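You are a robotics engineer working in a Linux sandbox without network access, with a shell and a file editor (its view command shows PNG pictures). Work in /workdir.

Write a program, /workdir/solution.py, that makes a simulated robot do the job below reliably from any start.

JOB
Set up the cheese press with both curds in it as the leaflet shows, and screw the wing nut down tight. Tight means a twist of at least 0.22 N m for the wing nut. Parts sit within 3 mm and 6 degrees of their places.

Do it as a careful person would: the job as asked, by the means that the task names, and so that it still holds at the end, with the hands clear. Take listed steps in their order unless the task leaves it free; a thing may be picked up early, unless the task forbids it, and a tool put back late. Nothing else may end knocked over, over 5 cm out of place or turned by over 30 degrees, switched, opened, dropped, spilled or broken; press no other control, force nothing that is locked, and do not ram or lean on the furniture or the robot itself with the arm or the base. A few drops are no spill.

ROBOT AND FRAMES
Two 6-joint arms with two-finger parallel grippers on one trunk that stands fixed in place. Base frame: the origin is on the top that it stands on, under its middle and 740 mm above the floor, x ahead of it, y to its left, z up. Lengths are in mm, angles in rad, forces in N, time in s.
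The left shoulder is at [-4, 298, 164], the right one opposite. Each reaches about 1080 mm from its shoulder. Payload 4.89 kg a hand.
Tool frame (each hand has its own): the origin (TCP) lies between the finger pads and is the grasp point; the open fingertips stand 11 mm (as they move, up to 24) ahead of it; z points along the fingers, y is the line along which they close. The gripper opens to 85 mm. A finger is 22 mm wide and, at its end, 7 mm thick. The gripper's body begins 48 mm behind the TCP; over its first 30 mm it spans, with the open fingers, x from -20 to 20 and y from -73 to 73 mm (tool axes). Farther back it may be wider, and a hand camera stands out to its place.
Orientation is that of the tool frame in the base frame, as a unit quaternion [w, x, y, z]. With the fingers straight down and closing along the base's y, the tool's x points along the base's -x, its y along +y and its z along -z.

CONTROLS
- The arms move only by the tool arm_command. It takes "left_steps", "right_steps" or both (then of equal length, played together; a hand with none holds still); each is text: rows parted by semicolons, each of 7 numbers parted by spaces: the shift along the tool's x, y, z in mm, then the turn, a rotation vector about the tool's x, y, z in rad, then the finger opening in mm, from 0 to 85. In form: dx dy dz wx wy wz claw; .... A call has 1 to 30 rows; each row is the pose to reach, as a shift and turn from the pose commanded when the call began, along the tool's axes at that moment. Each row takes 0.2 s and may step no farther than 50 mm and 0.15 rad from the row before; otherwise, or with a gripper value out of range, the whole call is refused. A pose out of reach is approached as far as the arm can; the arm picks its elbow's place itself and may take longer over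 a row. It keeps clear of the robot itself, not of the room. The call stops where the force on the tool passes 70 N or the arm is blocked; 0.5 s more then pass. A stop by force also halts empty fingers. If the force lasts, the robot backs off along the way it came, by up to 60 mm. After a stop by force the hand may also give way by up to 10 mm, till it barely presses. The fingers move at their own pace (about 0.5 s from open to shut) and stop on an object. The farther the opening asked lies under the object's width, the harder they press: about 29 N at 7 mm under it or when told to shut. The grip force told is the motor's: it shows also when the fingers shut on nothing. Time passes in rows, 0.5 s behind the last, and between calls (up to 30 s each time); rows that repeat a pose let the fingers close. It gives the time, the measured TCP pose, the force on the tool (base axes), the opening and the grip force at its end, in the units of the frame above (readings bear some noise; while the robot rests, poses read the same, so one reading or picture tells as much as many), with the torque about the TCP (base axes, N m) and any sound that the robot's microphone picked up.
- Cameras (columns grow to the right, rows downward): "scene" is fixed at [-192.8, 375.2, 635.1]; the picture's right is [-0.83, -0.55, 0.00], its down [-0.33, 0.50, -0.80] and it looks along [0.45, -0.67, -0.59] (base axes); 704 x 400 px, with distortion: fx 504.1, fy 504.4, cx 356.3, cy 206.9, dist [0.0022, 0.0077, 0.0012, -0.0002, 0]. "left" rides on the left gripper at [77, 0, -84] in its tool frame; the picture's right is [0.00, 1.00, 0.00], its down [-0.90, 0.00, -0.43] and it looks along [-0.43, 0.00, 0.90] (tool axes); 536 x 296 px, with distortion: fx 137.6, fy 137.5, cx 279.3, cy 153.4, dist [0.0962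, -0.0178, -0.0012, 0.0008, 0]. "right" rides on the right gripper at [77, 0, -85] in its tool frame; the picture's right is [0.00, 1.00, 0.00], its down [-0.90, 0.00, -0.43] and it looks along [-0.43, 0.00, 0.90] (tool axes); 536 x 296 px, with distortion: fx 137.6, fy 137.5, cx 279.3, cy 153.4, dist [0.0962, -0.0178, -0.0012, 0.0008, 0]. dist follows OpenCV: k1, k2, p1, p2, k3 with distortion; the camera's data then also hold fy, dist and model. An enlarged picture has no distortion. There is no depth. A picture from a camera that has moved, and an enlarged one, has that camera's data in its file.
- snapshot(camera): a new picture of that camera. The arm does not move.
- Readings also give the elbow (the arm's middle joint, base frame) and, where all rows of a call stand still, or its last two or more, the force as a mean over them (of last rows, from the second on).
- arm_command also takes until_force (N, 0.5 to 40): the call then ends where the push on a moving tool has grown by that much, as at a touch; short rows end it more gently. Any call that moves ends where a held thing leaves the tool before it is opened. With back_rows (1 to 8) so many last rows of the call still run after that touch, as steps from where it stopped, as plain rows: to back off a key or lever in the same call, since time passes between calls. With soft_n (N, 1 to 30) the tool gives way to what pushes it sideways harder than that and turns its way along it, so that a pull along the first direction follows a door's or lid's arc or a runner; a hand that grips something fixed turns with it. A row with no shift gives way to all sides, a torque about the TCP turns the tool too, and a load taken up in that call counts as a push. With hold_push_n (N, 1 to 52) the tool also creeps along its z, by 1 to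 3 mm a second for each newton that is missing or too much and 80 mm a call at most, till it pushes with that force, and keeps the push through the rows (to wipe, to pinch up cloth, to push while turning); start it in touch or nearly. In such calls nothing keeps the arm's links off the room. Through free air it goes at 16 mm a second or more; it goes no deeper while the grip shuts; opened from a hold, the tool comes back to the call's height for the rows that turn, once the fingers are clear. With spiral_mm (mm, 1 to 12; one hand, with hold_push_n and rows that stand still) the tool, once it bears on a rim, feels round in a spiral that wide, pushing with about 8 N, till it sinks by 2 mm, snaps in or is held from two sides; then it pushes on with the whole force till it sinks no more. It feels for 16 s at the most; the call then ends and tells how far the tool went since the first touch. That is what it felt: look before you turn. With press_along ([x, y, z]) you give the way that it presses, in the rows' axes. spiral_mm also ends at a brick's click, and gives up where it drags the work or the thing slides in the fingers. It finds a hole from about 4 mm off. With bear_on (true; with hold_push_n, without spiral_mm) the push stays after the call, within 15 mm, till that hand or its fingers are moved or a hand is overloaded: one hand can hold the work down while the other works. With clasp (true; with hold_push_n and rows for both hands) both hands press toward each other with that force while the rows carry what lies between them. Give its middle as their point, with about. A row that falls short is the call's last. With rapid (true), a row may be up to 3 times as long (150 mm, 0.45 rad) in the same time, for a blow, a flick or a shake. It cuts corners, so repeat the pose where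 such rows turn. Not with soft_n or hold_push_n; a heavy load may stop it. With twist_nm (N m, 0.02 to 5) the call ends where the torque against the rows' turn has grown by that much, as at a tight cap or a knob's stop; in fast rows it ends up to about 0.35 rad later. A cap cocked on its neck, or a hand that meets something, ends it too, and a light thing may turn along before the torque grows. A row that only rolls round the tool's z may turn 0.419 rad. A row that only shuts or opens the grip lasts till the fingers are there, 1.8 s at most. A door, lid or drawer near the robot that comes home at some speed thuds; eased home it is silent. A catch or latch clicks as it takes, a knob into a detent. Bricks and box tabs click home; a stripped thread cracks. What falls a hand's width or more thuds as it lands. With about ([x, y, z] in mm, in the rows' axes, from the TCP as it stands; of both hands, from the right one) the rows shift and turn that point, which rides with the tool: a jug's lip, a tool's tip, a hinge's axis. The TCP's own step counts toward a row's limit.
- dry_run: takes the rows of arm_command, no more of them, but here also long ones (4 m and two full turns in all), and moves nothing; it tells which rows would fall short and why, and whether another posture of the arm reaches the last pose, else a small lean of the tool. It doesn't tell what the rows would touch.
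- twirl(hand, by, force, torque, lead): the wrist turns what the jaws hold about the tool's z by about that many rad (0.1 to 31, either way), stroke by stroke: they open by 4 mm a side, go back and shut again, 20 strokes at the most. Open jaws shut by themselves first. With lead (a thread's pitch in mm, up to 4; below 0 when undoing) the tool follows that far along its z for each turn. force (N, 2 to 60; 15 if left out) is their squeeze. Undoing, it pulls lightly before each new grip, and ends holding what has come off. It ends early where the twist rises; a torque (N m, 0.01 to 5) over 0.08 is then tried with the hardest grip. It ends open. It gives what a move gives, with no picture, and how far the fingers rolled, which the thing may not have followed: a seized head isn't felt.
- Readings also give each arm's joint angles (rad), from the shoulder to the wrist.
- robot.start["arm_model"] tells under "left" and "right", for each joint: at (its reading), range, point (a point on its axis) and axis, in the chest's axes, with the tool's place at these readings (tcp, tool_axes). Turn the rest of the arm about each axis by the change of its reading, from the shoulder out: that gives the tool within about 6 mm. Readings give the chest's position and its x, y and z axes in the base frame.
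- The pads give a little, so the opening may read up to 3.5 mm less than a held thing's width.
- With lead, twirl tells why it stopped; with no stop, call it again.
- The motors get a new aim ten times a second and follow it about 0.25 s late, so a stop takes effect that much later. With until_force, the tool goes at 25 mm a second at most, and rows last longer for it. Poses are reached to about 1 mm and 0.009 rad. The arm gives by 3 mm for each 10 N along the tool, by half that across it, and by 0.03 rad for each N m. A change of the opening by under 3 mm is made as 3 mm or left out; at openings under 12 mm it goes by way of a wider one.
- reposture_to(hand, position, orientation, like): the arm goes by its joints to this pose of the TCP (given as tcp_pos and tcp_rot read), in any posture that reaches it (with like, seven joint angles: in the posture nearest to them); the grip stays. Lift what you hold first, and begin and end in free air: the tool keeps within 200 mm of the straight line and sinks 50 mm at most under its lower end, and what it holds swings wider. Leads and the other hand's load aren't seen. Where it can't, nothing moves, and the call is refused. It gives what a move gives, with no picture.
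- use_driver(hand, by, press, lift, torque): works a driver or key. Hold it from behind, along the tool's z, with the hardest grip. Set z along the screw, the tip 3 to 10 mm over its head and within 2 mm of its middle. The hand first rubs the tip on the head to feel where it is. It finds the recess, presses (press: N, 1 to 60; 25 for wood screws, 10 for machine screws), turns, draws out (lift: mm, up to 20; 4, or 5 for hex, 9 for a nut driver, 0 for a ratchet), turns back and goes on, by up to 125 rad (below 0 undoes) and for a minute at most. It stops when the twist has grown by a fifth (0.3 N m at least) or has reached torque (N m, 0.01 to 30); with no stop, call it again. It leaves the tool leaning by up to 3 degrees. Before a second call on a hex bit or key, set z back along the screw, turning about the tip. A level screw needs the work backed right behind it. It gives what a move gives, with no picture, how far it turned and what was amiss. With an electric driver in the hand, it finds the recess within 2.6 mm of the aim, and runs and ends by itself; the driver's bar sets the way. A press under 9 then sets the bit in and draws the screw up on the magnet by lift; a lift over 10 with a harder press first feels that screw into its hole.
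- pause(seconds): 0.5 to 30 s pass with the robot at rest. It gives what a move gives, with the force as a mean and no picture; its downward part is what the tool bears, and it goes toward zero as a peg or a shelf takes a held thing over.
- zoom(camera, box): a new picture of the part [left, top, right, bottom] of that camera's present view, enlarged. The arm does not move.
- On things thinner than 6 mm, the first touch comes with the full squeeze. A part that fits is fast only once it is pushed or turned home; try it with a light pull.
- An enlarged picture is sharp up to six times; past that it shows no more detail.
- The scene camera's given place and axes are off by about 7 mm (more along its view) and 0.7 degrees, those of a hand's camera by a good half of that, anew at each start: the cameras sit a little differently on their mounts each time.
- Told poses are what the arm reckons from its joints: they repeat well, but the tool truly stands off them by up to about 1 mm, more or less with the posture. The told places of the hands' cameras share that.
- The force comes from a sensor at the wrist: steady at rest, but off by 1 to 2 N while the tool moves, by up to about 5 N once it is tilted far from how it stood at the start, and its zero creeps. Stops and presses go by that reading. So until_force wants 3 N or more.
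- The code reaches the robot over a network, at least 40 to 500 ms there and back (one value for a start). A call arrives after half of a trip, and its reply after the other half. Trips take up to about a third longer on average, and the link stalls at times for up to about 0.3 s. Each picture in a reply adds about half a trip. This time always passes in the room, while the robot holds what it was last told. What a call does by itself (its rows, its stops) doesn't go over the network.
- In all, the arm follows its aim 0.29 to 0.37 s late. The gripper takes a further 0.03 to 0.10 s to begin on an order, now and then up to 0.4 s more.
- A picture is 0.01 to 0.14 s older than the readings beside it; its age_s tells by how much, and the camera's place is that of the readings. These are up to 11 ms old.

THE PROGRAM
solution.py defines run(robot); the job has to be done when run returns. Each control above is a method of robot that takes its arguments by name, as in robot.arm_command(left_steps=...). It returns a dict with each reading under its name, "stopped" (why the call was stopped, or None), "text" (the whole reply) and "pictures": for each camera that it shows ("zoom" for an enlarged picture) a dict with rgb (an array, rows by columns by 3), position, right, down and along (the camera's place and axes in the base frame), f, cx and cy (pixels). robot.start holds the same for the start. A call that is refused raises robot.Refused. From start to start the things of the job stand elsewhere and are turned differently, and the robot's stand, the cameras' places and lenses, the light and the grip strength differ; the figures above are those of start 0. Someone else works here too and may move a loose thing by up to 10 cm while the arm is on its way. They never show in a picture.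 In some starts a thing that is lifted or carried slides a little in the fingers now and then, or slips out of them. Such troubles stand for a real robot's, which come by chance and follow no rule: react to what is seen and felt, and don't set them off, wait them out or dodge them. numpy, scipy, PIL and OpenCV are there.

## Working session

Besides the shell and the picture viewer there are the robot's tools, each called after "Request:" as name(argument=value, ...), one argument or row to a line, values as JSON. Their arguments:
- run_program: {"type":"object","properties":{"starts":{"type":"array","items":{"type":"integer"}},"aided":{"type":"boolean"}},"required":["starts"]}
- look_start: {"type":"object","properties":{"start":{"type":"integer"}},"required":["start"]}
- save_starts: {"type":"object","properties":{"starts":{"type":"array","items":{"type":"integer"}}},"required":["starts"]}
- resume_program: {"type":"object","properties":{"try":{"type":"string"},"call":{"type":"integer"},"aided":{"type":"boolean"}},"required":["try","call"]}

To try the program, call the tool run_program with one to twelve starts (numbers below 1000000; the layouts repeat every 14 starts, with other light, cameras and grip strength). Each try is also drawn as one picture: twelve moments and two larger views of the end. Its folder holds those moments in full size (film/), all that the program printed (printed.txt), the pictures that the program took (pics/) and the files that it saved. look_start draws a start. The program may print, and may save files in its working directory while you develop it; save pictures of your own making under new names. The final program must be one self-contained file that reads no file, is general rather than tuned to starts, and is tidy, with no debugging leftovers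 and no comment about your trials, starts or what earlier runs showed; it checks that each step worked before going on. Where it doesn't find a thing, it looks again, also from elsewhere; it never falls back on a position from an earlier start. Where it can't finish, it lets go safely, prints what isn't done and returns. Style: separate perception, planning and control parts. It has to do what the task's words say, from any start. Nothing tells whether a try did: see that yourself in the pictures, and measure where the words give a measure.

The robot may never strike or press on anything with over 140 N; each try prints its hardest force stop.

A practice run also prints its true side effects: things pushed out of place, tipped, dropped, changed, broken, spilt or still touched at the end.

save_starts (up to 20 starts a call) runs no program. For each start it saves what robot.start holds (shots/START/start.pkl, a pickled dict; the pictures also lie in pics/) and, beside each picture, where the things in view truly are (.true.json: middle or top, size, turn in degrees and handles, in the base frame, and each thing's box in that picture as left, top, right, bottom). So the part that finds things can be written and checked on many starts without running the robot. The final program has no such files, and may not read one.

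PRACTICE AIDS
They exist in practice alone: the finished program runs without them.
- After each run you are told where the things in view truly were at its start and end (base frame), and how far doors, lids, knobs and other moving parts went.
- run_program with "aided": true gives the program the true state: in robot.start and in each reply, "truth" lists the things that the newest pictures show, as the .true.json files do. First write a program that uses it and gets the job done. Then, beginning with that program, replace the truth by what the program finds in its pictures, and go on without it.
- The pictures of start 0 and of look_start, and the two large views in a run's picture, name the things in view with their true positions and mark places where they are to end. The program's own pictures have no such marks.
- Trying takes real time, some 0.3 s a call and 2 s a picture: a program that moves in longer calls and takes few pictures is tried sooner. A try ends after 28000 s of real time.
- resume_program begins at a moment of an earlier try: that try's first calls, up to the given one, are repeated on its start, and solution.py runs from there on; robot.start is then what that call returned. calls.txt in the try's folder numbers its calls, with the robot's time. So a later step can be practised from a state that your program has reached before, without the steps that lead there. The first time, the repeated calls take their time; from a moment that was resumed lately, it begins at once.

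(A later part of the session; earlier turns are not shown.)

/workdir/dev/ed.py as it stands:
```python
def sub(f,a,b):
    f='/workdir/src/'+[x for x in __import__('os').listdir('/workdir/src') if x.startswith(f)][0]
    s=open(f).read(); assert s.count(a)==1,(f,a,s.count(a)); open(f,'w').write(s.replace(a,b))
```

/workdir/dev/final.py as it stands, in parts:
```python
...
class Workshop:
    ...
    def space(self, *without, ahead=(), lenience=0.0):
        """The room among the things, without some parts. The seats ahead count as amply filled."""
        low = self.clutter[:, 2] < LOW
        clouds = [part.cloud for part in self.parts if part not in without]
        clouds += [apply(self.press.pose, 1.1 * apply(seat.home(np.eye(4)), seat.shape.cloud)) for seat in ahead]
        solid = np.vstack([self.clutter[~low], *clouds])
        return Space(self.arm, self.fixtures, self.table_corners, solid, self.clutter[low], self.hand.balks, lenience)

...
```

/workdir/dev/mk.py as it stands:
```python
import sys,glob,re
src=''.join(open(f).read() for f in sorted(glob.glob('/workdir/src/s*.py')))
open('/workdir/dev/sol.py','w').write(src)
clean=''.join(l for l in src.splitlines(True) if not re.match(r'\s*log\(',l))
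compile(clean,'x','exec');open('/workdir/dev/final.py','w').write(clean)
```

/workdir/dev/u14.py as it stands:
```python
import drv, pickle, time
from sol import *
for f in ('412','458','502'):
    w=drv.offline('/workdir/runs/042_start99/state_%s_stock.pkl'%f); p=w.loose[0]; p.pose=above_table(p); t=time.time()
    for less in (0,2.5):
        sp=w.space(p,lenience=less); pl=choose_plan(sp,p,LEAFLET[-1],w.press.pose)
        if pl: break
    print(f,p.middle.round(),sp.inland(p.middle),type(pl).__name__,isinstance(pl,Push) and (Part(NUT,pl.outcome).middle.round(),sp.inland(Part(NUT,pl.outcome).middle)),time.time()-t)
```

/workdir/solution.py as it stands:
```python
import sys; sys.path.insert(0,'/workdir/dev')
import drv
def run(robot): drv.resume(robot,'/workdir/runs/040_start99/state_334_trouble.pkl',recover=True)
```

```bash
cd /workdir; grep -v "^\s*log(" src/s1b_scan.py | sed -n 1,280p
```

```text
# Colours as View.tints has them, less the table's: redness, blueness and brightness; then the leeway in hue.
COLOURS = {PRESS: (0.49, -0.38, -0.15, 0.13), PAN: (0.19, 0.09, -0.05, 0.16), MOULD: (0.20, 0.09, 0.25, 0.10),
           CURD: (0.23, 0.04, 0.65, 0.13), FOLLOWER: (0.40, -0.21, 0.05, 0.12), BAR: (0.46, -0.40, -0.55, 0.18),
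           SPRING: (0.87, 0.00, -0.60, 0.30), WASHER: (0.30, 0.03, -0.05, 0.14), NUT: (0.40, -0.70, -0.60, 0.35),
           SLATE: (0.14, 0.19, 0.05, 0.08), PEG_BLOCK: (0.30, -0.12, -0.05, 0.10), CARD: (0.22, 0.10, 0.50, 0.12)}
PROPS = (CARD, SLATE, PEG_BLOCK)
PEG_TOP = 20.0   # where the washer waits
# The turns by which parts fall over, and by which the leaflet leans on its stand.
FALLS = {MOULD: [Y * PI / 2], CURD: [Y * PI / 2], SPRING: [Y * PI / 2], FOLLOWER: [Y * 2.046, -Y * 2.046],
         NUT: [side * X * lean for lean in (2.12, PI / 2) for side in (1, -1)],
         CARD: [Y * PI / 3, -Y * PI / 3]}
CELL = 2.5
FOUND = 0.32   # the least agreement with the pictures at which a part counts as seen
ZENITH = np.array([0.1, 0.1, 1e5])


def table_colour(views):
    tints = np.vstack([view.tints[::4, ::4].reshape(-1, 3) for view in views])
    colour = np.median(tints[(tints[:, 0] < -0.07) & (tints[:, 1] < 0.02)], axis=0)
    return np.median(tints[length(tints[:, :2] - colour[:2]) < 0.12], axis=0)


def is_table(tints):
    """Whether colours, less the table's, show the bare table."""
    return length(tints[..., :2]) < 0.125 - 0.04 * tints[..., 2].clip(-1.5, 0)


def likeness(shape, tints):
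    *colour, leeway = COLOURS[shape]
    return np.exp(-0.5 * length((tints - np.float32(colour)) / np.float32([leeway, leeway, 0.7])) ** 2)


def face(shape, pose, eye):
    """Points on the side of a part that the eye sees, a little inside its outline."""
    points = shape.cloud[::len(shape.cloud) // 800 * 2 + 1]
    local_eye = apply(inverse(pose), eye)
    points = points[~shape.solid.hides(points, local_eye, -0.3)]
    depth = shape.solid.distance(points - 1.5 * unit(local_eye - points))
    return apply(pose, points[depth <= np.median(depth) + 0.1])


def surface_tints(part, views, table, screens=()):
    tints = [np.zeros((0, 3))]
    for view in views:
        points = face(part.shape, part.pose, view.eye)
        tints.append(view.tints[view.sample(points[view.sees(points, screens)])[0]] - table)
    return np.vstack(tints)


def right_way_up(mould, views, screens):
    """A mould's outline is the same both ways up, but its open end is lit more unevenly. Returns its pose."""
    def openness(pose):
        points = apply(pose, np.vstack([ring(radius, MOULD.height)[0] for radius in (10, 20, 27.5)]))
        total = 0.0
        for view in views:
            seen = view.sees(points, screens)
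            if seen.mean() > 0.7 and unit(view.eye - points.mean(axis=0)) @ pose[:3, 2] > 0.2:
                brightness = view.tints[view.sample(points[seen])[0]][:, 2]
                total += np.ptp(np.percentile(brightness, [8, 92])) - 0.33
        return total

    return max((mould.pose, MOULD.upended(mould.pose)), key=openness)


def on_table(shape):
    """The slack of a part that stands on the table."""
    return [5, 5, 0.4, 0, 0, 0.05 if shape.period else 0]


def above_table(part):
    """The part's pose, raised if it was measured to reach into the table."""
    return shift(z=max(-part.underside, 0)) @ part.pose


def stances(shape):
    """The ways in which a loose part may rest."""
    poses = {WASHER: [np.eye(4), shift(z=PEG_TOP)], CARD: []}.get(shape, [np.eye(4)])
    for tipped in map(turn, FALLS.get(shape, ())):
        cloud = apply(tipped, shape.cloud)
        poses.append(shift(*-cloud.mean(axis=0)[:2], -cloud[:, 2].min()) @ tipped)
    return poses


def kindred_stances(part):
    """The ways to rest at the part's place that are tipped to the same side as it is."""
    frame = placed([*part.cloud.mean(axis=0)[:2], 0], yaw_of(part.pose))
    return [frame @ stance for stance in stances(part.shape) if stance[2, :2] @ part.pose[2, :2] > 0.5]


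def likely_poses(part):
    """Poses worth trying for a part: a nut may have turned about its own axis, or lie on its hub or its wings."""
    if part.shape is not NUT:
        return [part.pose]
    rolled = [part.pose @ turn(Z * angle) for angle in (0, 0.35, -0.35, 0.75)]
    return rolled + [pose @ turn(Z * angle) for pose in kindred_stances(part) for angle in (0, 0.33, -0.33)]


class Scan:
    """The table as a set of views shows it, on a grid of cells."""

    def __init__(self, views, table, least=FOUND):
        self.views, self.table, self.least = views, table, least
        x, y = np.meshgrid(np.arange(-120, 740, CELL), np.arange(-800, 340, CELL))
        self.cells = np.dstack([x, y, 0 * x])
        self.levels = {}
        self.bare = ndimage.binary_opening(self.shows_table(self.cells) > 0, np.ones((3, 3)))
        patches, _ = ndimage.label(self.bare)
        main = patches == np.bincount(patches[self.bare], minlength=2).argmax()
        self.corners = cv2.boxPoints(cv2.minAreaRect(self.cells[main][:, :2].astype(np.float32)))
        self.top = self.region(self.corners)

    def region(self, points, grow=0.0):
        """The cells under the hull of the points."""
        mask = np.zeros(self.cells.shape[:2], np.uint8)
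        corners = np.rint((points[:, :2] - self.cells[0, 0, :2]) / CELL).astype(np.int32)
        cv2.fillConvexPoly(mask, cv2.convexHull(corners), 1)
        return ndimage.distance_transform_edt(1 - mask) * CELL <= grow if mask.any() else mask > 0

    def shows_table(self, points):
        """How many views see the bare table through each point."""
        count = 0
        for view in self.views:
            index, seen = view.sample(points)
            count += seen & ndimage.binary_erosion(is_table(view.tints - self.table), np.ones((3, 3)))[index]
        return count

    def level(self, z):
        """For each cell at that height: the edge that the views agree on, with its angle doubled, and the colour."""
        if z not in self.levels:
            edges, tints, count = 0, 0, 0
            for view in self.views:
                pixels = view.project(self.cells + Z * z).astype(np.float32)
                seen, tint, dx, dy = (cv2.remap(image, pixels, None, cv2.INTER_NEAREST)
                                      for image in (view.open, view.tints, *view.slopes))
                by_y, by_x = np.gradient(pixels, axis=(0, 1))
                along = by_x + 1j * by_y
                doubled = ((dx * along[..., :1] + dy * along[..., 1:]) ** 2).sum(axis=2)
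                clear = np.maximum(np.sqrt((dx * dx + dy * dy).sum(axis=2)) - 1.5 * view.grain, 0)
                edges += seen * doubled / (abs(doubled) + 1e-12) * clear / (clear + 0.02)
                tints += seen[..., None] * (tint - self.table)
                count += seen.astype(np.float32)
            self.levels[z] = edges / (count + 1), tints / np.maximum(count, 1)[..., None]
        return self.levels[z]

    @staticmethod
    def gather(layer, points, weights):
        """For each cell, the weighted mean of layer(z) over the points, taken as offsets from the cell."""
        steps = np.rint(points[:, :2] / CELL).astype(int)
        reach, heights = abs(steps).max(), 8 * np.rint(points[:, 2] / 8).astype(int)
        total = 0
        for z in np.unique(heights):
            kernel = np.zeros((2 * reach + 1,) * 2, np.float32)
            np.add.at(kernel, tuple((steps[heights == z] + reach).T[::-1]), weights[heights == z])
            total += cv2.filter2D(np.ascontiguousarray(layer(z)), -1, kernel, borderType=cv2.BORDER_CONSTANT)
        return total / len(points)

    def guesses(self, shape, stance, allowed, count):
        """The poses in that stance whose outline and colour from above match best, with their scores."""
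        colour = functools.lru_cache(maxsize=None)(lambda z: likeness(shape, self.level(z)[1]))
        yaws = np.arange(0, PI if lean_of(stance) else shape.period or 0.01, np.clip(9 / shape.radius, 0.1, 0.4))
        eye = apply(inverse(stance), ZENITH)
        points, tangents = shape.outline(eye)
        points, tangents = apply(stance, points), tangents @ stance[:3, :3].T
        level = (points[:, 2] > 3) & (points[:, 2] < 70) & (abs(tangents[:, 2]) < 0.8)
        top = face(shape, stance, ZENITH)
        top = top[top[:, 2] < 70]
        low, high = top.min(axis=0) - 9, top.max(axis=0) + 9
        border = np.vstack([side for side, _ in rectangle(*(high - low)[:2] / 2, np.median(top[:, 2]))])
        patch = np.vstack([top, border + (low + high) * [0.5, 0.5, 0]])
        contrast = np.r_[np.full(len(top), 1 / len(top)), np.full(len(border), -1 / len(border))] * len(patch)
        scores = []
        for yaw in yaws:
            doubled = -np.exp(2j * (np.arctan2(tangents[level, 1], tangents[level, 0]) + yaw))
            outline = apply(turn(Z * yaw), points[level])
            scores.append(self.gather(lambda z: self.level(z)[0].real, outline, doubled.real)
                          + self.gather(lambda z: self.level(z)[0].imag, outline, doubled.imag)
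                          + 0.6 * self.gather(colour, apply(turn(Z * yaw), patch), contrast))
        best, turned = np.max(scores, axis=0) * allowed, np.argmax(scores, axis=0)
        found = []
        for _ in range(count):
            cell = np.unravel_index(best.argmax(), best.shape)
            found.append((best[cell], placed(self.cells[cell], yaws[turned[cell]]) @ stance))
            best[length(self.cells - self.cells[cell]) < min(shape.radius, 30)] = 0
        return found

    def calibrate(self):
        """Correct the camera's mount roughly, from the parts that are found even without that."""
        parts = [Part(shape, pose) for shape, count in ((PRESS, 1), (PAN, 1), (MOULD, 2))
                 for _, pose in self.guesses(shape, np.eye(4), self.top, count)]
        calibrate(self.views[0].mount, [(part, self.views, on_table(part.shape)) for part in parts])

    def verify(self, shape, pose, screens, askew=False):
        """Fit a guess to the views. Returns how well outline and colour agree, and the part."""
        screens = [(solid, place) for solid, place in screens if flat_gap(place, pose) < 170]
        spin = np.clip(3 / shape.radius, 0.024, 0.2) if shape.period or lean_of(pose) > 0.5 else 0
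        reach, rise = 7 if shape is CARD else 2.5, 0.5 if shape in (PRESS, *PROPS) else 4
        fitted, quality = fit(shape, pose, self.views, [reach, reach, rise, 0, 0, spin], screens=screens)
        if askew or shape is CURD or (shape is NUT and lean_of(pose) > 0.5):
            tilt = min(4 / shape.radius, 0.12)
            leaning, better = fit(shape, fitted, self.views, [2.5, 2.5, 3, tilt, tilt, 3 * spin], screens=screens)
            if better > quality + 0.04:
                fitted, quality = leaning, better
        part = Part(shape, fitted)
        if shape is MOULD:
            part.pose = right_way_up(part, self.views, screens)
        tints = surface_tints(part, self.views, self.table, screens)
        if not len(tints) or part.underside < -6:
            return 0.0, part
        return quality * np.sqrt(np.median(likeness(shape, tints))), Part(shape, above_table(part))

    def verify_press(self, pose, riders):
        """As verify, for the base with parts on it, whose poses count from its own. The large ones vouch for it."""
        def loaded(base):
            return [Part(part.shape, base @ part.pose) for part in riders]

        merit, press = self.verify(PRESS, pose, [part.screen for part in loaded(pose)])
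        parts = [press, *loaded(press.pose)]
        merits = [self.verify(part.shape, part.pose, [other.screen for other in parts if other is not part])[0]
                  for part in parts if part.shape in (PAN, MOULD, BAR)]
        return max(merit, np.mean([merit, *merits])), press

    def find_press(self, before=None, built=()):
        """The press's pose, or None. built are the parts that were on it when it stood at the pose before."""
        poses, loads = [pose for _, pose in self.guesses(PRESS, np.eye(4), self.top, 3)], [[]]
        if before is not None:
            poses = [before, *(placed(pose[:3, 3], yaw_of(before) + wrapped(yaw_of(pose) - yaw_of(before), PI))
                               for pose in poses if flat_gap(pose, before) < 250)]
            riders = [Part(part.shape, inverse(before) @ part.pose) for part in built]
            loads = [riders] if riders else [[], [Part(PAN, shift(z=BOARD_TOP))]]
        fits = [self.verify_press(pose, riders) for pose in poses for riders in loads]
        merit, press = max(fits, key=lambda entry: entry[0])
        return press.pose if merit > self.least else None

    def find(self, shape, count, known, hints=()):
        """Up to count parts of that shape, apart from the known ones. hints are further poses to try."""
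        allowed, screens = self.top.copy(), [part.screen for part in known]
        for part in known:
            if part.shape not in (SLATE, PEG_BLOCK):
                allowed &= ~self.region(part.cloud, 5)
        guesses = [guess for stance in stances(shape) for guess in self.guesses(shape, stance, allowed, count + 2)]
        least = 0.6 * max(score for score, _ in guesses)
        fits = [self.verify(shape, pose, screens) for score, pose in guesses if score > least]
        for merit, part in sorted(fits, key=lambda entry: -entry[0])[:(count + 1) * (shape not in PROPS)]:
            leaning = self.verify(shape, part.pose, screens, askew=True)   # it may rest partly on something
            if leaning[0] > merit + 0.1:
                fits.append(leaning)
        fits += [self.verify(shape, pose, screens, askew=True) for pose in hints]
        found = []
        for merit, part in sorted(fits, key=lambda entry: -entry[0]):
            if merit > self.least and all(length(part.middle - other.middle) > 1.6 * shape.radius for other in found):
                found.append(part)
        return found[:count]

    def clutter(self, known, robot):
        """Points on whatever else stands on the table, as tall as the views leave room for.

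        robot is the capsules that stand on the table.
        """
        suspect = self.top & ~self.bare
        for part in known:
            suspect &= ~self.region(part.cloud, 7)
        points = self.cells[suspect]
        screens = [part.screen for part in known]
        seen = sum(view.sample(points)[1] & ~hidden(points, view.eye, screens, 4.0) for view in self.views)
        suspect[suspect] = (seen > 0) & (capsule_distance(points + 10 * Z, robot) > 25)
        suspect = ndimage.binary_dilation(ndimage.binary_opening(suspect, np.ones((4, 4))))[::3, ::3]
        columns = self.cells[::3, ::3][suspect][:, None] + np.arange(4, 290, 8.0)[:, None] * Z
        filled = np.logical_and.accumulate(self.shows_table(columns) == 0, axis=1)
        heights = np.zeros(suspect.shape, int)
        heights[suspect] = filled.sum(axis=1)
        buried = ndimage.minimum_filter(heights, 3)[suspect] - 1
        return columns[filled & (np.arange(filled.shape[1]) >= buried[:, None])]
```

```bash
cd /workdir/dev; cat > e44.py <<'E'
from ed import sub
sub('s2b','''    def inland(self, point):
''','''    def from_edge(self, point):
        """How far a point lies within the table's edge."""
        return cv2.pointPolygonTest(self.table, tuple(point[:2]), True)

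    def inland(self, point):
''')
sub('s2b','''        return min(cv2.pointPolygonTest(self.table, (x, y), True) - 70, np.hypot(x, y) - 190,
                   reach - 270, 700 - reach, -behind_mast)
''','''        return min(self.from_edge(point) - EDGE_ROOM, np.hypot(x, y) - 190, reach - 270, 700 - reach, -behind_mast)
''')
sub('s2b','''LOW = 45.0   # up to this height the pictures overstate what lies about
''','''LOW = 45.0   # up to this height the pictures overstate what lies about
EDGE_ROOM = 70.0   # no part is put or pushed nearer to the table's edge
''')
sub('s2b','''            if space.inland(moved.middle) > min(space.inland(part.middle), 0):
''','''            if space.from_edge(moved.middle) > min(space.from_edge(part.middle), EDGE_ROOM):
''')
E
python3 e44.py; cd ..; python3 dev/mk.py; awk 'length>120{print FILENAME": "FNR": "$0}' dev/final.py; cd dev
OMP_NUM_THREADS=1 timeout 100 python3 u14.py & (OMP_NUM_THREADS=1 timeout 100 python3 kin.py 0 31 2>&1 | tail -5); wait; cp -r ../src src_043; cp final.py final_043.py; cp final.py ../solution.py; wc -l ../solution.py
```

```text
412 [ 146. -331.    8.] -146.909640826972 Push (array([ 257., -377.,    8.]), np.float64(-68.98271293179764)) 1.423046588897705
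458 [ 178. -401.    8.] -150.76145461035185 Push (array([ 203., -417.,    8.]), np.float64(-127.33267354457351)) 1.8603320121765137
502 [ 239. -486.    8.] -79.64636071769738 Push (array([ 294., -463.,    8.]), np.float64(-32.17220639534591)) 0.2794921398162842
layout 3 tag 31 seed 0 ok cpu 14 rows 1486 | sweep 2.75
2271 ../solution.py
```

Request:
run_program(
  starts=[109,110,111,112,113,114],
  aided=false,
)

```text
start 109: the program ran to its end; ended at 1230 s after 614 calls; force stops 0; side effects: none; picture: runs/043_start109/film.png
truly, at the start (base frame, mm): press base middle [412.0, -184.0, 90.0], turned -86.0 degrees; whey pan middle [121.0, -120.0, 8.0], turned -4.0 degrees; cheese mould middle [210.0, 130.0, 31.0], turned 47.0 degrees; curd middle [272.0, 25.0, 21.0], turned 179.0 degrees; follower middle [171.0, -251.0, 27.0], turned 47.0 degrees; cheese mould middle [348.0, 107.0, 31.0], turned -87.0 degrees; curd middle [433.0, 86.0, 21.0], turned -108.0 degrees; follower middle [239.0, -367.0, 27.0], turned 118.0 degrees; crossbar middle [346.0, -449.0, 8.0], turned 4.0 degrees; spring middle [311.0, -322.0, 15.0], turned 35.0 degrees; washer middle [468.0, -352.0, 22.0], turned -101.0 degrees; wing nut middle [256.0, -261.0, 11.0], turned -117.0 degrees; cheese pressing frame leaflet middle [612.0, -254.0, 133.0], turned -91.0 degrees; peg block middle [442.0, -348.0, 13.0], turned -11.0 degrees; airlock middle [423.0, 215.0, 43.0], turned -90.0 degrees; curd slate middle [398.0, -7.0, 4.0], turned -90.0 degrees
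truly, at the end (base frame, mm): press base middle [412.0, -185.0, 90.0], turned -86.0 degrees; whey pan middle [411.0, -184.0, 32.0], turned 94.0 degrees; cheese mould middle [414.0, -237.0, 58.0], turned -69.0 degrees; follower middle [409.0, -132.0, 99.0], turned 79.0 degrees; cheese mould middle [408.0, -133.0, 59.0], turned -143.0 degrees; curd middle [414.0, -238.0, 51.0], turned 150.0 degrees; follower middle [414.0, -238.0, 99.0], turned -29.0 degrees; crossbar middle [411.0, -185.0, 124.0], turned 92.0 degrees; spring middle [412.0, -185.0, 147.0], turned 65.0 degrees; washer middle [412.0, -185.0, 164.0], turned -70.0 degrees; wing nut middle [412.0, -185.0, 177.0], turned 65.0 degrees; cheese pressing frame leaflet middle [612.0, -254.0, 133.0], turned -91.0 degrees; peg block middle [442.0, -348.0, 13.0], turned -11.0 degrees; curd slate middle [398.0, -7.0, 4.0], turned -90.0 degrees
Trouble: the curd is not where it was.
Trouble: the crossbar is not where it was.
The press is set up and the wing nut is tight.

start 110: the program ran to its end; ended at 1052 s after 549 calls; force stops 0; side effects: none; picture: runs/043_start110/film.png
truly, at the start (base frame, mm): press base middle [368.0, -187.0, 90.0], turned -90.0 degrees; whey pan middle [192.0, -157.0, 8.0], turned -163.0 degrees; cheese mould middle [251.0, 86.0, 31.0], turned 126.0 degrees; curd middle [462.0, 0.0, 29.0], turned -179.0 degrees; follower middle [224.0, -337.0, 27.0], turned 0.0 degrees; cheese mould middle [361.0, 132.0, 31.0], turned -84.0 degrees; curd middle [141.0, 136.0, 21.0], turned 74.0 degrees; crossbar middle [398.0, -451.0, 8.0], turned 3.0 degrees; spring middle [464.0, -125.0, 15.0], turned 37.0 degrees; washer middle [444.0, -362.0, 22.0], turned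 -78.0 degrees; wing nut middle [278.0, -459.0, 11.0], turned -48.0 degrees; cheese pressing frame leaflet middle [609.0, -238.0, 133.0], turned -89.0 degrees; airlock middle [423.0, 215.0, 43.0], turned -90.0 degrees; peg block middle [418.0, -367.0, 13.0], turned 12.0 degrees; airlock middle [368.0, 215.0, 43.0], turned -90.0 degrees; cider flagons leaflet middle [612.0, 385.0, 133.0], turned -90.0 degrees
truly, at the end (base frame, mm): press base middle [368.0, -186.0, 90.0], turned -92.0 degrees; whey pan middle [369.0, -187.0, 32.0], turned -91.0 degrees; cheese mould middle [370.0, -135.0, 59.0], turned 125.0 degrees; curd middle [371.0, -134.0, 51.0], turned -149.0 degrees; follower middle [370.0, -136.0, 99.0], turned -3.0 degrees; cheese mould middle [366.0, -239.0, 58.0], turned -132.0 degrees; follower middle [366.0, -239.0, 99.0], turned -90.0 degrees; crossbar middle [368.0, -187.0, 124.0], turned 88.0 degrees; spring middle [368.0, -187.0, 147.0], turned -178.0 degrees; washer middle [368.0, -187.0, 164.0], turned -59.0 degrees; wing nut middle [368.0, -186.0, 177.0], turned -117.0 degrees; cheese pressing frame leaflet middle [609.0, -238.0, 133.0], turned -89.0 degrees; peg block middle [418.0, -367.0, 13.0], turned 12.0 degrees; curd slate middle [412.0, -3.0, 4.0], turned -95.0 degrees
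The press is set up and the wing nut is tight.

start 111: the program ran to its end; ended at 1185 s after 586 calls; force stops 0; side effects: none; picture: runs/043_start111/film.png
truly, at the start (base frame, mm): press base middle [432.0, -172.0, 90.0], turned 84.0 degrees; whey pan middle [107.0, -166.0, 8.0], turned 174.0 degrees; cheese mould middle [318.0, 131.0, 31.0], turned -67.0 degrees; curd middle [418.0, 6.0, 29.0], turned -177.0 degrees; cheese mould middle [287.0, -275.0, 31.0], turned 168.0 degrees; curd middle [543.0, 44.0, 21.0], turned 109.0 degrees; follower middle [293.0, -367.0, 27.0], turned -85.0 degrees; crossbar middle [226.0, -445.0, 8.0], turned -9.0 degrees; spring middle [391.0, -418.0, 15.0], turned -33.0 degrees; washer middle [467.0, -333.0, 22.0], turned -77.0 degrees; wing nut middle [474.0, -458.0, 11.0], turned -67.0 degrees; cheese pressing frame leaflet middle [612.0, -237.0, 133.0], turned -90.0 degrees; peg block middle [442.0, -339.0, 13.0], turned 13.0 degrees; airlock middle [423.0, 215.0, 43.0], turned -90.0 degrees; curd slate middle [398.0, -7.0, 4.0], turned -90.0 degrees; airlock middle [368.0, 215.0, 43.0], turned -90.0 degrees
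truly, at the end (base frame, mm): press base middle [431.0, -171.0, 90.0], turned 83.0 degrees; whey pan middle [432.0, -171.0, 32.0], turned -96.0 degrees; cheese mould middle [425.0, -223.0, 58.0], turned 165.0 degrees; curd middle [439.0, -120.0, 52.0], turned -171.0 degrees; follower middle [439.0, -120.0, 99.0], turned 1.0 degrees; cheese mould middle [438.0, -120.0, 59.0], turned -124.0 degrees; curd middle [425.0, -225.0, 51.0], turned -35.0 degrees; follower middle [425.0, -223.0, 99.0], turned -33.0 degrees; crossbar middle [432.0, -172.0, 124.0], turned 82.0 degrees; spring middle [432.0, -171.0, 147.0], turned 61.0 degrees; washer middle [432.0, -171.0, 164.0], turned -23.0 degrees; wing nut middle [431.0, -171.0, 177.0], turned -114.0 degrees; cheese pressing frame leaflet middle [612.0, -237.0, 133.0], turned -90.0 degrees; peg block middle [442.0, -339.0, 13.0], turned 13.0 degrees; curd slate middle [398.0, -7.0, 4.0], turned -90.0 degrees
Trouble: the crossbar turned in the fingers.
The press is set up and the wing nut is tight.

start 112: the program ran to its end; ended at 994 s after 529 calls; force stops 0; side effects: none; picture: runs/043_start112/film.png
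truly, at the start (base frame, mm): press base middle [389.0, -191.0, 90.0], turned -82.0 degrees; whey pan middle [248.0, -187.0, 8.0], turned 84.0 degrees; cheese mould middle [420.0, 93.0, 31.0], turned -56.0 degrees; curd middle [269.0, -15.0, 21.0], turned 11.0 degrees; follower middle [161.0, -344.0, 27.0], turned 130.0 degrees; cheese mould middle [152.0, 32.0, 31.0], turned -52.0 degrees; curd middle [553.0, 82.0, 21.0], turned 159.0 degrees; follower middle [326.0, -357.0, 27.0], turned -87.0 degrees; crossbar middle [279.0, -443.0, 8.0], turned 18.0 degrees; spring middle [229.0, -327.0, 15.0], turned -24.0 degrees; washer middle [457.0, -353.0, 22.0], turned -89.0 degrees; wing nut middle [141.0, -262.0, 11.0], turned -98.0 degrees; curd slate middle [398.0, -7.0, 4.0], turned -90.0 degrees; cheese pressing frame leaflet middle [606.0, -251.0, 133.0], turned -89.0 degrees; airlock middle [423.0, 215.0, 43.0], turned -90.0 degrees; peg block middle [431.0, -353.0, 13.0], turned 1.0 degrees
truly, at the end (base frame, mm): press base middle [390.0, -192.0, 90.0], turned -84.0 degrees; whey pan middle [391.0, -193.0, 32.0], turned 96.0 degrees; cheese mould middle [385.0, -142.0, 58.0], turned -35.0 degrees; curd middle [384.0, -142.0, 51.0], turned 33.0 degrees; follower middle [396.0, -245.0, 100.0], turned -28.0 degrees; cheese mould middle [396.0, -244.0, 59.0], turned -164.0 degrees; curd middle [397.0, -245.0, 52.0], turned 46.0 degrees; follower middle [384.0, -142.0, 99.0], turned 71.0 degrees; crossbar middle [390.0, -193.0, 124.0], turned 97.0 degrees; spring middle [390.0, -192.0, 147.0], turned -61.0 degrees; washer middle [390.0, -192.0, 164.0], turned -84.0 degrees; wing nut middle [390.0, -192.0, 177.0], turned -85.0 degrees; peg block middle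 [431.0, -353.0, 13.0], turned 1.0 degrees; curd slate middle [398.0, -7.0, 4.0], turned -90.0 degrees; cheese pressing frame leaflet middle [606.0, -251.0, 133.0], turned -89.0 degrees
The press is set up and the wing nut is tight.

start 113: the program ran to its end; ended at 1167 s after 550 calls; force stops 0; side effects: none; picture: runs/043_start113/film.png
truly, at the start (base frame, mm): press base middle [392.0, -194.0, 90.0], turned 65.0 degrees; whey pan middle [236.0, -195.0, 8.0], turned -91.0 degrees; curd middle [196.0, 92.0, 21.0], turned 166.0 degrees; follower middle [121.0, -269.0, 27.0], turned 126.0 degrees; cheese mould middle [335.0, 123.0, 31.0], turned 151.0 degrees; curd middle [454.0, 77.0, 25.0], turned 157.0 degrees; follower middle [226.0, -449.0, 27.0], turned 84.0 degrees; crossbar middle [375.0, -444.0, 8.0], turned 163.0 degrees; spring middle [240.0, -329.0, 15.0], turned -162.0 degrees; washer middle [455.0, -365.0, 22.0], turned -89.0 degrees; wing nut middle [239.0, -375.0, 11.0], turned -7.0 degrees; airlock middle [423.0, 215.0, 43.0], turned -90.0 degrees; cheese pressing frame leaflet middle [612.0, -226.0, 133.0], turned -89.0 degrees; curd slate middle [407.0, 3.0, 4.0], turned -77.0 degrees; airlock middle [368.0, 215.0, 43.0], turned -90.0 degrees; peg block middle [429.0, -366.0, 13.0], turned 1.0 degrees
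truly, at the end (base frame, mm): press base middle [394.0, -192.0, 90.0], turned 64.0 degrees; whey pan middle [394.0, -192.0, 32.0], turned -116.0 degrees; cheese mould middle [372.0, -239.0, 58.0], turned 147.0 degrees; follower middle [418.0, -146.0, 100.0], turned 58.0 degrees; cheese mould middle [417.0, -145.0, 59.0], turned 125.0 degrees; curd middle [417.0, -146.0, 52.0], turned 88.0 degrees; follower middle [373.0, -239.0, 99.0], turned -63.0 degrees; crossbar middle [395.0, -192.0, 124.0], turned -116.0 degrees; spring middle [395.0, -192.0, 147.0], turned -173.0 degrees; washer middle [394.0, -191.0, 164.0], turned -27.0 degrees; wing nut middle [394.0, -192.0, 177.0], turned 61.0 degrees; curd slate middle [407.0, 3.0, 4.0], turned -77.0 degrees; cheese pressing frame leaflet middle [612.0, -226.0, 133.0], turned -89.0 degrees; peg block middle [429.0, -366.0, 13.0], turned 1.0 degrees
The press is set up and the wing nut is tight.

start 114: the program ran to its end; ended at 1781 s after 808 calls; force stops 0; side effects: none; picture: runs/043_start114/film.png
truly, at the start (base frame, mm): press base middle [387.0, -189.0, 90.0], turned -106.0 degrees; whey pan middle [127.0, -206.0, 8.0], turned 69.0 degrees; cheese mould middle [139.0, 99.0, 31.0], turned -142.0 degrees; curd middle [360.0, 90.0, 21.0], turned -12.0 degrees; follower middle [179.0, -370.0, 27.0], turned 103.0 degrees; cheese mould middle [251.0, 35.0, 31.0], turned 47.0 degrees; curd middle [509.0, 93.0, 21.0], turned -140.0 degrees; follower middle [293.0, -358.0, 27.0], turned -90.0 degrees; crossbar middle [337.0, -443.0, 8.0], turned 15.0 degrees; spring middle [467.0, -418.0, 15.0], turned 7.0 degrees; washer middle [444.0, -361.0, 22.0], turned -96.0 degrees; wing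 nut middle [227.0, -263.0, 11.0], turned 86.0 degrees; cheese pressing frame leaflet middle [604.0, -239.0, 133.0], turned -89.0 degrees; peg block middle [418.0, -358.0, 13.0], turned -6.0 degrees; curd slate middle [398.0, -7.0, 4.0], turned -90.0 degrees; airlock middle [423.0, 215.0, 43.0], turned -90.0 degrees
truly, at the end (base frame, mm): press base middle [386.0, -188.0, 90.0], turned -107.0 degrees; whey pan middle [386.0, -188.0, 32.0], turned 72.0 degrees; cheese mould middle [369.0, -237.0, 58.0], turned 51.0 degrees; curd middle [401.0, -139.0, 51.0], turned -14.0 degrees; follower middle [370.0, -237.0, 99.0], turned -48.0 degrees; cheese mould middle [401.0, -139.0, 59.0], turned 35.0 degrees; curd middle [369.0, -237.0, 51.0], turned 75.0 degrees; follower middle [401.0, -139.0, 99.0], turned 28.0 degrees; crossbar middle [385.0, -188.0, 124.0], turned 73.0 degrees; spring middle [385.0, -189.0, 147.0], turned 64.0 degrees; washer middle [385.0, -189.0, 164.0], turned -69.0 degrees; wing nut middle [386.0, -188.0, 177.0], turned -102.0 degrees; cheese pressing frame leaflet middle [610.0, -240.0, 133.0], turned -90.0 degrees; peg block middle [418.0, -358.0, 13.0], turned -6.0 degrees; curd slate middle [398.0, -7.0, 4.0], turned -90.0 degrees
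Trouble: the curd is not between the fingers.
Trouble: the curd is not where it was.
Trouble: the curd is not where it was.
Trouble: the curd is not where it was.
Trouble: the curd is not where it was.
Trouble: the curd is not where it was.
Trouble: the curd is not where it was.
The press is set up and the wing nut is tight.
```

```bash
cd /workdir; cmp solution.py dev/final_043.py && echo same; ls runs/043_start114 | head; tail -12 runs/043_start109/calls.txt | cut -c1-300; grep -n "STOP\|stopped" runs/043_start114/calls.txt | cut -c1-200 | head -30
```

```text
same
calls.txt
film
film.png
pics
printed.txt
solution.py
603 1214.1 s arm_command
604 1215.3 s arm_command
605 1216.5 s arm_command
606 1217.7 s arm_command
607 1218.8 s arm_command
608 1220.2 s arm_command
609 1222.4 s arm_command
610 1224.6 s arm_command
611 1224.8 s zoom
612 1227.0 s arm_command
613 1227.2 s zoom
614 1229.8 s arm_command
```

View /workdir/runs/043_start114/film.png

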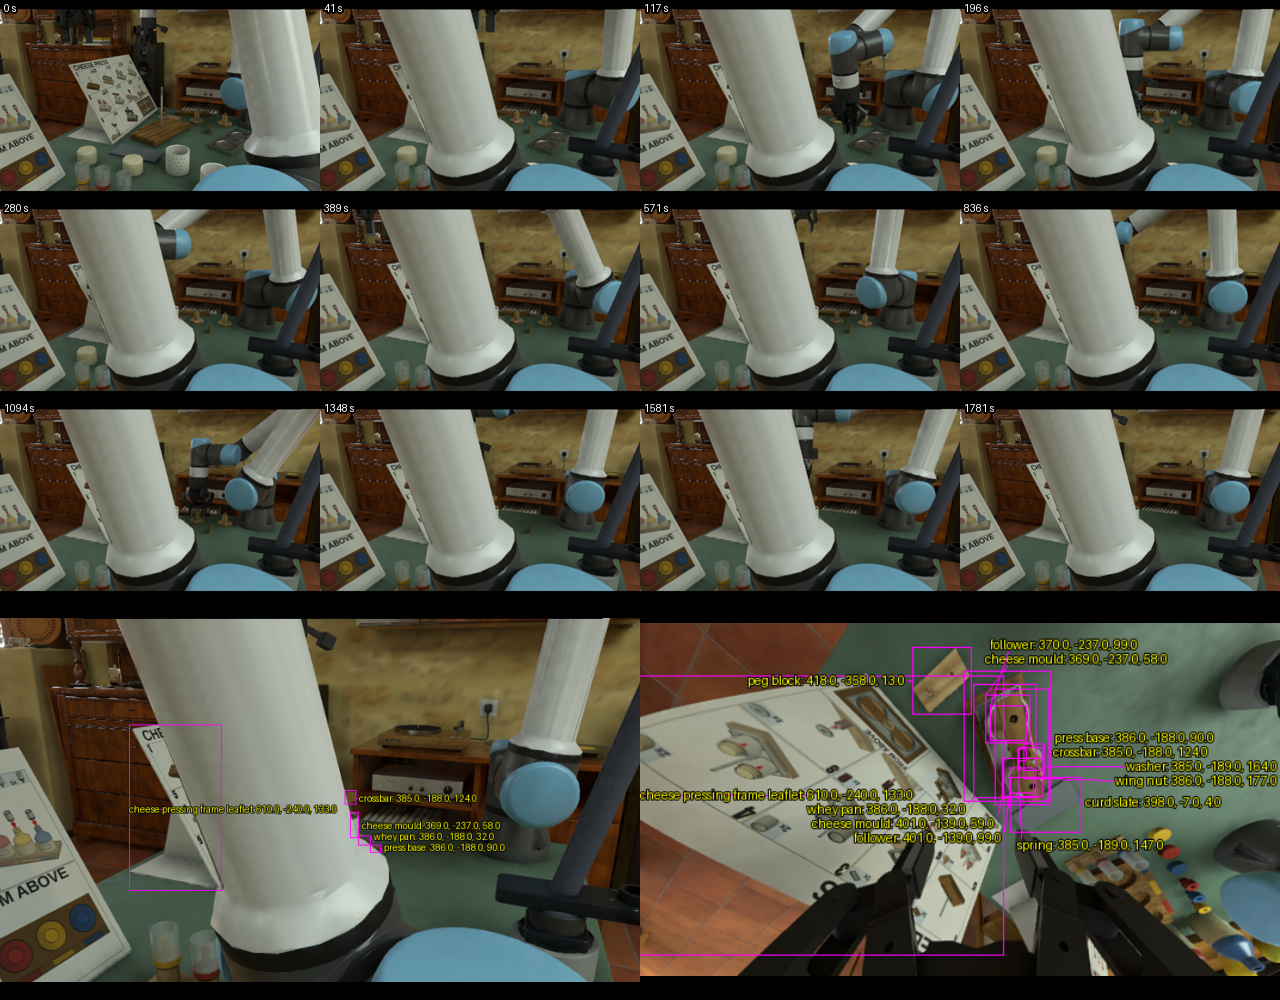

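Request:
run_program(
  starts=[115,116,117,118,119,120],
  aided=false,
)

```text
start 115: the program ran to its end; ended at 1081 s after 561 calls; force stops 0; side effects: none; picture: runs/044_start115/film.png
truly, at the start (base frame, mm): press base middle [340.0, -196.0, 90.0], turned -96.0 degrees; whey pan middle [142.0, -195.0, 8.0], turned 13.0 degrees; cheese mould middle [133.0, -48.0, 31.0], turned 24.0 degrees; curd middle [339.0, 80.0, 25.0], turned -91.0 degrees; follower middle [186.0, -377.0, 27.0], turned 155.0 degrees; cheese mould middle [239.0, 106.0, 31.0], turned 41.0 degrees; curd middle [462.0, -5.0, 29.0], turned 152.0 degrees; follower middle [307.0, -373.0, 27.0], turned -178.0 degrees; crossbar middle [403.0, -451.0, 8.0], turned 9.0 degrees; spring middle [479.0, -143.0, 15.0], turned 25.0 degrees; washer middle [463.0, -367.0, 22.0], turned -78.0 degrees; wing nut middle [449.0, -271.0, 11.0], turned -4.0 degrees; cheese pressing frame leaflet middle [612.0, -237.0, 133.0], turned -90.0 degrees; peg block middle [438.0, -372.0, 13.0], turned 12.0 degrees; airlock middle [423.0, 215.0, 43.0], turned -90.0 degrees; cider flagons leaflet middle [612.0, 385.0, 133.0], turned -90.0 degrees
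truly, at the end (base frame, mm): press base middle [341.0, -196.0, 90.0], turned -97.0 degrees; whey pan middle [341.0, -195.0, 32.0], turned 83.0 degrees; cheese mould middle [347.0, -144.0, 58.0], turned -12.0 degrees; follower middle [335.0, -248.0, 100.0], turned 58.0 degrees; cheese mould middle [335.0, -248.0, 59.0], turned -70.0 degrees; curd middle [347.0, -144.0, 51.0], turned 177.0 degrees; follower middle [346.0, -144.0, 99.0], turned -48.0 degrees; crossbar middle [340.0, -196.0, 124.0], turned 85.0 degrees; spring middle [339.0, -196.0, 147.0], turned 20.0 degrees; washer middle [340.0, -196.0, 164.0], turned -42.0 degrees; wing nut middle [341.0, -196.0, 177.0], turned -93.0 degrees; curd slate middle [394.0, 12.0, 4.0], turned -97.0 degrees; peg block middle [438.0, -372.0, 13.0], turned 12.0 degrees; cheese pressing frame leaflet middle [612.0, -237.0, 133.0], turned -90.0 degrees
Trouble: the cheese mould is not where it was.
The press is set up and the wing nut is tight.

start 116: the program ran to its end; ended at 1545 s after 746 calls; force stops 0; side effects: none; picture: runs/044_start116/film.png
truly, at the start (base frame, mm): press base middle [399.0, -382.0, 90.0], turned -86.0 degrees; whey pan middle [236.0, -421.0, 8.0], turned -89.0 degrees; cheese mould middle [120.0, -281.0, 31.0], turned -58.0 degrees; curd middle [247.0, -201.0, 21.0], turned -117.0 degrees; follower middle [193.0, -566.0, 27.0], turned -95.0 degrees; cheese mould middle [334.0, -92.0, 31.0], turned -92.0 degrees; curd middle [445.0, -105.0, 21.0], turned 88.0 degrees; follower middle [317.0, -565.0, 27.0], turned 11.0 degrees; crossbar middle [367.0, -665.0, 8.0], turned -11.0 degrees; spring middle [399.0, -606.0, 15.0], turned 41.0 degrees; washer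 middle [448.0, -560.0, 22.0], turned -96.0 degrees; wing nut middle [110.0, -579.0, 11.0], turned -91.0 degrees; airlock middle [423.0, 15.0, 43.0], turned -90.0 degrees; airlock middle [368.0, 15.0, 43.0], turned -90.0 degrees; airlock middle [313.0, 15.0, 43.0], turned -90.0 degrees; airlock stand middle [368.0, 15.0, 15.0], turned -90.0 degrees
truly, at the end (base frame, mm): press base middle [399.0, -381.0, 90.0], turned -86.0 degrees; whey pan middle [399.0, -381.0, 32.0], turned 94.0 degrees; cheese mould middle [403.0, -433.0, 59.0], turned 138.0 degrees; curd middle [396.0, -329.0, 52.0], turned -69.0 degrees; follower middle [403.0, -433.0, 100.0], turned 179.0 degrees; cheese mould middle [395.0, -330.0, 59.0], turned -72.0 degrees; curd middle [403.0, -432.0, 52.0], turned 4.0 degrees; follower middle [394.0, -329.0, 100.0], turned -14.0 degrees; crossbar middle [398.0, -381.0, 125.0], turned -86.0 degrees; spring middle [399.0, -382.0, 148.0], turned 125.0 degrees; washer middle [398.0, -381.0, 165.0], turned -82.0 degrees; wing nut middle [499.0, -385.0, 11.0], turned -112.0 degrees; cheese pressing frame leaflet middle [612.0, -437.0, 133.0], turned -90.0 degrees; curd slate middle [398.0, -207.0, 4.0], turned -90.0 degrees
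Trouble: the part slipped out of the fingers.
Trouble: the part slipped out of the fingers.
Trouble: the hand can't get at the wing nut.
Trouble: the hand can't get at the wing nut.
Trouble: the hand can't get at the wing nut.
Trouble: the hand can't get at the wing nut.
Trouble: the hand can't get at the wing nut.
Trouble: the hand can't get at the wing nut.
Trouble: the hand can't get at the wing nut.
Trouble: the hand can't get at the wing nut.
Trouble: the hand can't get at the wing nut.
Trouble: the hand can't get at the wing nut.
Trouble: the hand can't get at the wing nut.
Trouble: the hand can't get at the wing nut.
Trouble: the hand can't get at the wing nut.
Stopped: too many attempts went wrong. Not done: putting the wing nut on, tightening the wing nut.

start 117: the program ran to its end; ended at 1051 s after 532 calls; force stops 0; side effects: none; picture: runs/044_start117/film.png
truly, at the start (base frame, mm): press base middle [396.0, -180.0, 90.0], turned -101.0 degrees; whey pan middle [180.0, -189.0, 8.0], turned 161.0 degrees; cheese mould middle [184.0, 4.0, 31.0], turned -21.0 degrees; curd middle [445.0, 111.0, 21.0], turned 100.0 degrees; follower middle [270.0, -346.0, 27.0], turned 1.0 degrees; cheese mould middle [182.0, 109.0, 31.0], turned 72.0 degrees; curd middle [366.0, 8.0, 29.0], turned 5.0 degrees; follower middle [182.0, -347.0, 27.0], turned -8.0 degrees; crossbar middle [329.0, -432.0, 8.0], turned -5.0 degrees; spring middle [350.0, -327.0, 15.0], turned 135.0 degrees; washer middle [460.0, -366.0, 22.0], turned -109.0 degrees; wing nut middle [208.0, -471.0, 11.0], turned -31.0 degrees; peg block middle [436.0, -357.0, 13.0], turned -19.0 degrees; airlock middle [423.0, 215.0, 43.0], turned -90.0 degrees; cheese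 pressing frame leaflet middle [606.0, -222.0, 133.0], turned -90.0 degrees; airlock middle [368.0, 215.0, 43.0], turned -90.0 degrees
truly, at the end (base frame, mm): press base middle [396.0, -180.0, 90.0], turned -104.0 degrees; whey pan middle [396.0, -180.0, 32.0], turned -104.0 degrees; cheese mould middle [408.0, -129.0, 59.0], turned -21.0 degrees; curd middle [381.0, -229.0, 51.0], turned -32.0 degrees; follower middle [408.0, -129.0, 99.0], turned 31.0 degrees; cheese mould middle [383.0, -229.0, 58.0], turned -93.0 degrees; curd middle [409.0, -129.0, 51.0], turned 5.0 degrees; follower middle [382.0, -230.0, 99.0], turned 158.0 degrees; crossbar middle [396.0, -179.0, 124.0], turned 75.0 degrees; spring middle [395.0, -180.0, 147.0], turned 119.0 degrees; washer middle [395.0, -180.0, 164.0], turned -82.0 degrees; wing nut middle [396.0, -180.0, 177.0], turned 49.0 degrees; cheese pressing frame leaflet middle [606.0, -222.0, 133.0], turned -90.0 degrees; peg block middle [436.0, -357.0, 13.0], turned -19.0 degrees; curd slate middle [398.0, -7.0, 4.0], turned -90.0 degrees; tumbler middle [550.0, 890.0, 68.0], turned -90.0 degrees
The press is set up and the wing nut is tight.

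start 118: the program ran to its end; ended at 987 s after 511 calls; force stops 0; side effects: none; picture: runs/044_start118/film.png
truly, at the start (base frame, mm): press base middle [391.0, -192.0, 90.0], turned -92.0 degrees; whey pan middle [262.0, -296.0, 8.0], turned 97.0 degrees; cheese mould middle [261.0, -123.0, 31.0], turned -119.0 degrees; curd middle [520.0, 46.0, 21.0], turned -150.0 degrees; follower middle [8.0, -302.0, 27.0], turned 16.0 degrees; cheese mould middle [208.0, 21.0, 31.0], turned 26.0 degrees; curd middle [319.0, 80.0, 21.0], turned -89.0 degrees; follower middle [139.0, -271.0, 27.0], turned 46.0 degrees; crossbar middle [421.0, -438.0, 8.0], turned 171.0 degrees; spring middle [484.0, -88.0, 15.0], turned -115.0 degrees; washer middle [453.0, -361.0, 22.0], turned -88.0 degrees; wing nut middle [273.0, -454.0, 11.0], turned -50.0 degrees; airlock middle [423.0, 215.0, 43.0], turned -90.0 degrees; cider flagons leaflet middle [612.0, 385.0, 133.0], turned -90.0 degrees; curd slate middle [398.0, -7.0, 4.0], turned -90.0 degrees; airlock middle [368.0, 215.0, 43.0], turned -90.0 degrees
truly, at the end (base frame, mm): press base middle [394.0, -194.0, 90.0], turned -93.0 degrees; whey pan middle [394.0, -195.0, 32.0], turned 87.0 degrees; cheese mould middle [398.0, -142.0, 58.0], turned -94.0 degrees; curd middle [397.0, -142.0, 51.0], turned -152.0 degrees; follower middle [390.0, -246.0, 99.0], turned 132.0 degrees; cheese mould middle [391.0, -246.0, 59.0], turned -98.0 degrees; follower middle [398.0, -141.0, 99.0], turned -4.0 degrees; crossbar middle [394.0, -193.0, 124.0], turned -96.0 degrees; spring middle [394.0, -193.0, 147.0], turned -101.0 degrees; washer middle [394.0, -195.0, 164.0], turned -81.0 degrees; wing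 nut middle [394.0, -194.0, 177.0], turned -122.0 degrees; cheese pressing frame leaflet middle [615.0, -247.0, 133.0], turned -90.0 degrees; peg block middle [427.0, -362.0, 13.0], turned 2.0 degrees; curd slate middle [398.0, -7.0, 4.0], turned -90.0 degrees
The press is set up and the wing nut is tight.

start 119: the program ran to its end; ended at 1072 s after 514 calls; force stops 0; side effects: none; picture: runs/044_start119/film.png
truly, at the start (base frame, mm): press base middle [368.0, -287.0, 90.0], turned -90.0 degrees; whey pan middle [234.0, -287.0, 8.0], turned 101.0 degrees; cheese mould middle [82.0, -273.0, 31.0], turned 3.0 degrees; curd middle [265.0, -122.0, 21.0], turned 94.0 degrees; follower middle [162.0, -490.0, 27.0], turned -62.0 degrees; cheese mould middle [290.0, -9.0, 31.0], turned -112.0 degrees; curd middle [451.0, 21.0, 21.0], turned -157.0 degrees; follower middle [258.0, -442.0, 27.0], turned 87.0 degrees; crossbar middle [373.0, -557.0, 8.0], turned -1.0 degrees; spring middle [459.0, -182.0, 15.0], turned -112.0 degrees; washer middle [388.0, -464.0, 22.0], turned -71.0 degrees; wing nut middle [235.0, -559.0, 11.0], turned -124.0 degrees; airlock middle [423.0, 115.0, 43.0], turned -90.0 degrees; airlock middle [368.0, 115.0, 43.0], turned -90.0 degrees; curd slate middle [398.0, -107.0, 4.0], turned -90.0 degrees; cheese pressing frame leaflet middle [606.0, -303.0, 133.0], turned -90.0 degrees
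truly, at the end (base frame, mm): press base middle [370.0, -288.0, 90.0], turned -91.0 degrees; whey pan middle [371.0, -288.0, 32.0], turned 89.0 degrees; cheese mould middle [370.0, -341.0, 59.0], turned 173.0 degrees; follower middle [370.0, -340.0, 99.0], turned -151.0 degrees; cheese mould middle [372.0, -236.0, 58.0], turned -98.0 degrees; curd middle [370.0, -342.0, 51.0], turned 68.0 degrees; follower middle [372.0, -235.0, 99.0], turned -158.0 degrees; crossbar middle [371.0, -287.0, 124.0], turned -91.0 degrees; spring middle [369.0, -287.0, 147.0], turned -115.0 degrees; washer middle [370.0, -287.0, 164.0], turned -55.0 degrees; wing nut middle [370.0, -288.0, 177.0], turned 17.0 degrees; cheese pressing frame leaflet middle [606.0, -303.0, 133.0], turned -90.0 degrees; peg block middle [363.0, -472.0, 13.0], turned 19.0 degrees; curd slate middle [398.0, -107.0, 4.0], turned -90.0 degrees
The press is set up and the wing nut is tight.

start 120: the program ran to its end; ended at 1102 s after 543 calls; force stops 0; side effects: none; picture: runs/044_start120/film.png
truly, at the start (base frame, mm): press base middle [402.0, -209.0, 90.0], turned -84.0 degrees; whey pan middle [136.0, -180.0, 8.0], turned -10.0 degrees; curd middle [362.0, 97.0, 21.0], turned -103.0 degrees; follower middle [169.0, -304.0, 27.0], turned -88.0 degrees; cheese mould middle [248.0, -12.0, 31.0], turned 22.0 degrees; curd middle [275.0, 106.0, 21.0], turned -6.0 degrees; follower middle [259.0, -352.0, 27.0], turned 54.0 degrees; crossbar middle [392.0, -448.0, 8.0], turned -160.0 degrees; spring middle [449.0, -56.0, 23.0], turned 68.0 degrees; washer middle [439.0, -365.0, 22.0], turned -92.0 degrees; wing nut middle [195.0, -475.0, 11.0], turned -12.0 degrees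; cheese pressing frame leaflet middle [605.0, -252.0, 133.0], turned -89.0 degrees; peg block middle [413.0, -363.0, 13.0], turned -2.0 degrees; airlock middle [423.0, 215.0, 43.0], turned -90.0 degrees; airlock middle [368.0, 215.0, 43.0], turned -90.0 degrees; cider flagons leaflet middle [612.0, 385.0, 133.0], turned -90.0 degrees
truly, at the end (base frame, mm): press base middle [408.0, -216.0, 90.0], turned -89.0 degrees; whey pan middle [408.0, -216.0, 32.0], turned 92.0 degrees; cheese mould middle [410.0, -268.0, 59.0], turned -103.0 degrees; curd middle [406.0, -162.0, 51.0], turned -89.0 degrees; follower middle [409.0, -268.0, 99.0], turned 137.0 degrees; cheese mould middle [407.0, -164.0, 58.0], turned 37.0 degrees; curd middle [409.0, -268.0, 51.0], turned -125.0 degrees; follower middle [407.0, -163.0, 99.0], turned 130.0 degrees; crossbar middle [408.0, -216.0, 124.0], turned -91.0 degrees; spring middle [408.0, -216.0, 147.0], turned -25.0 degrees; washer middle [409.0, -216.0, 164.0], turned -54.0 degrees; wing nut middle [408.0, -216.0, 177.0], turned 63.0 degrees; cheese pressing frame leaflet middle [605.0, -252.0, 133.0], turned -89.0 degrees; peg block middle [413.0, -363.0, 13.0], turned -2.0 degrees; curd slate middle [404.0, -21.0, 4.0], turned -92.0 degrees
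The press is set up and the wing nut is tight.
```

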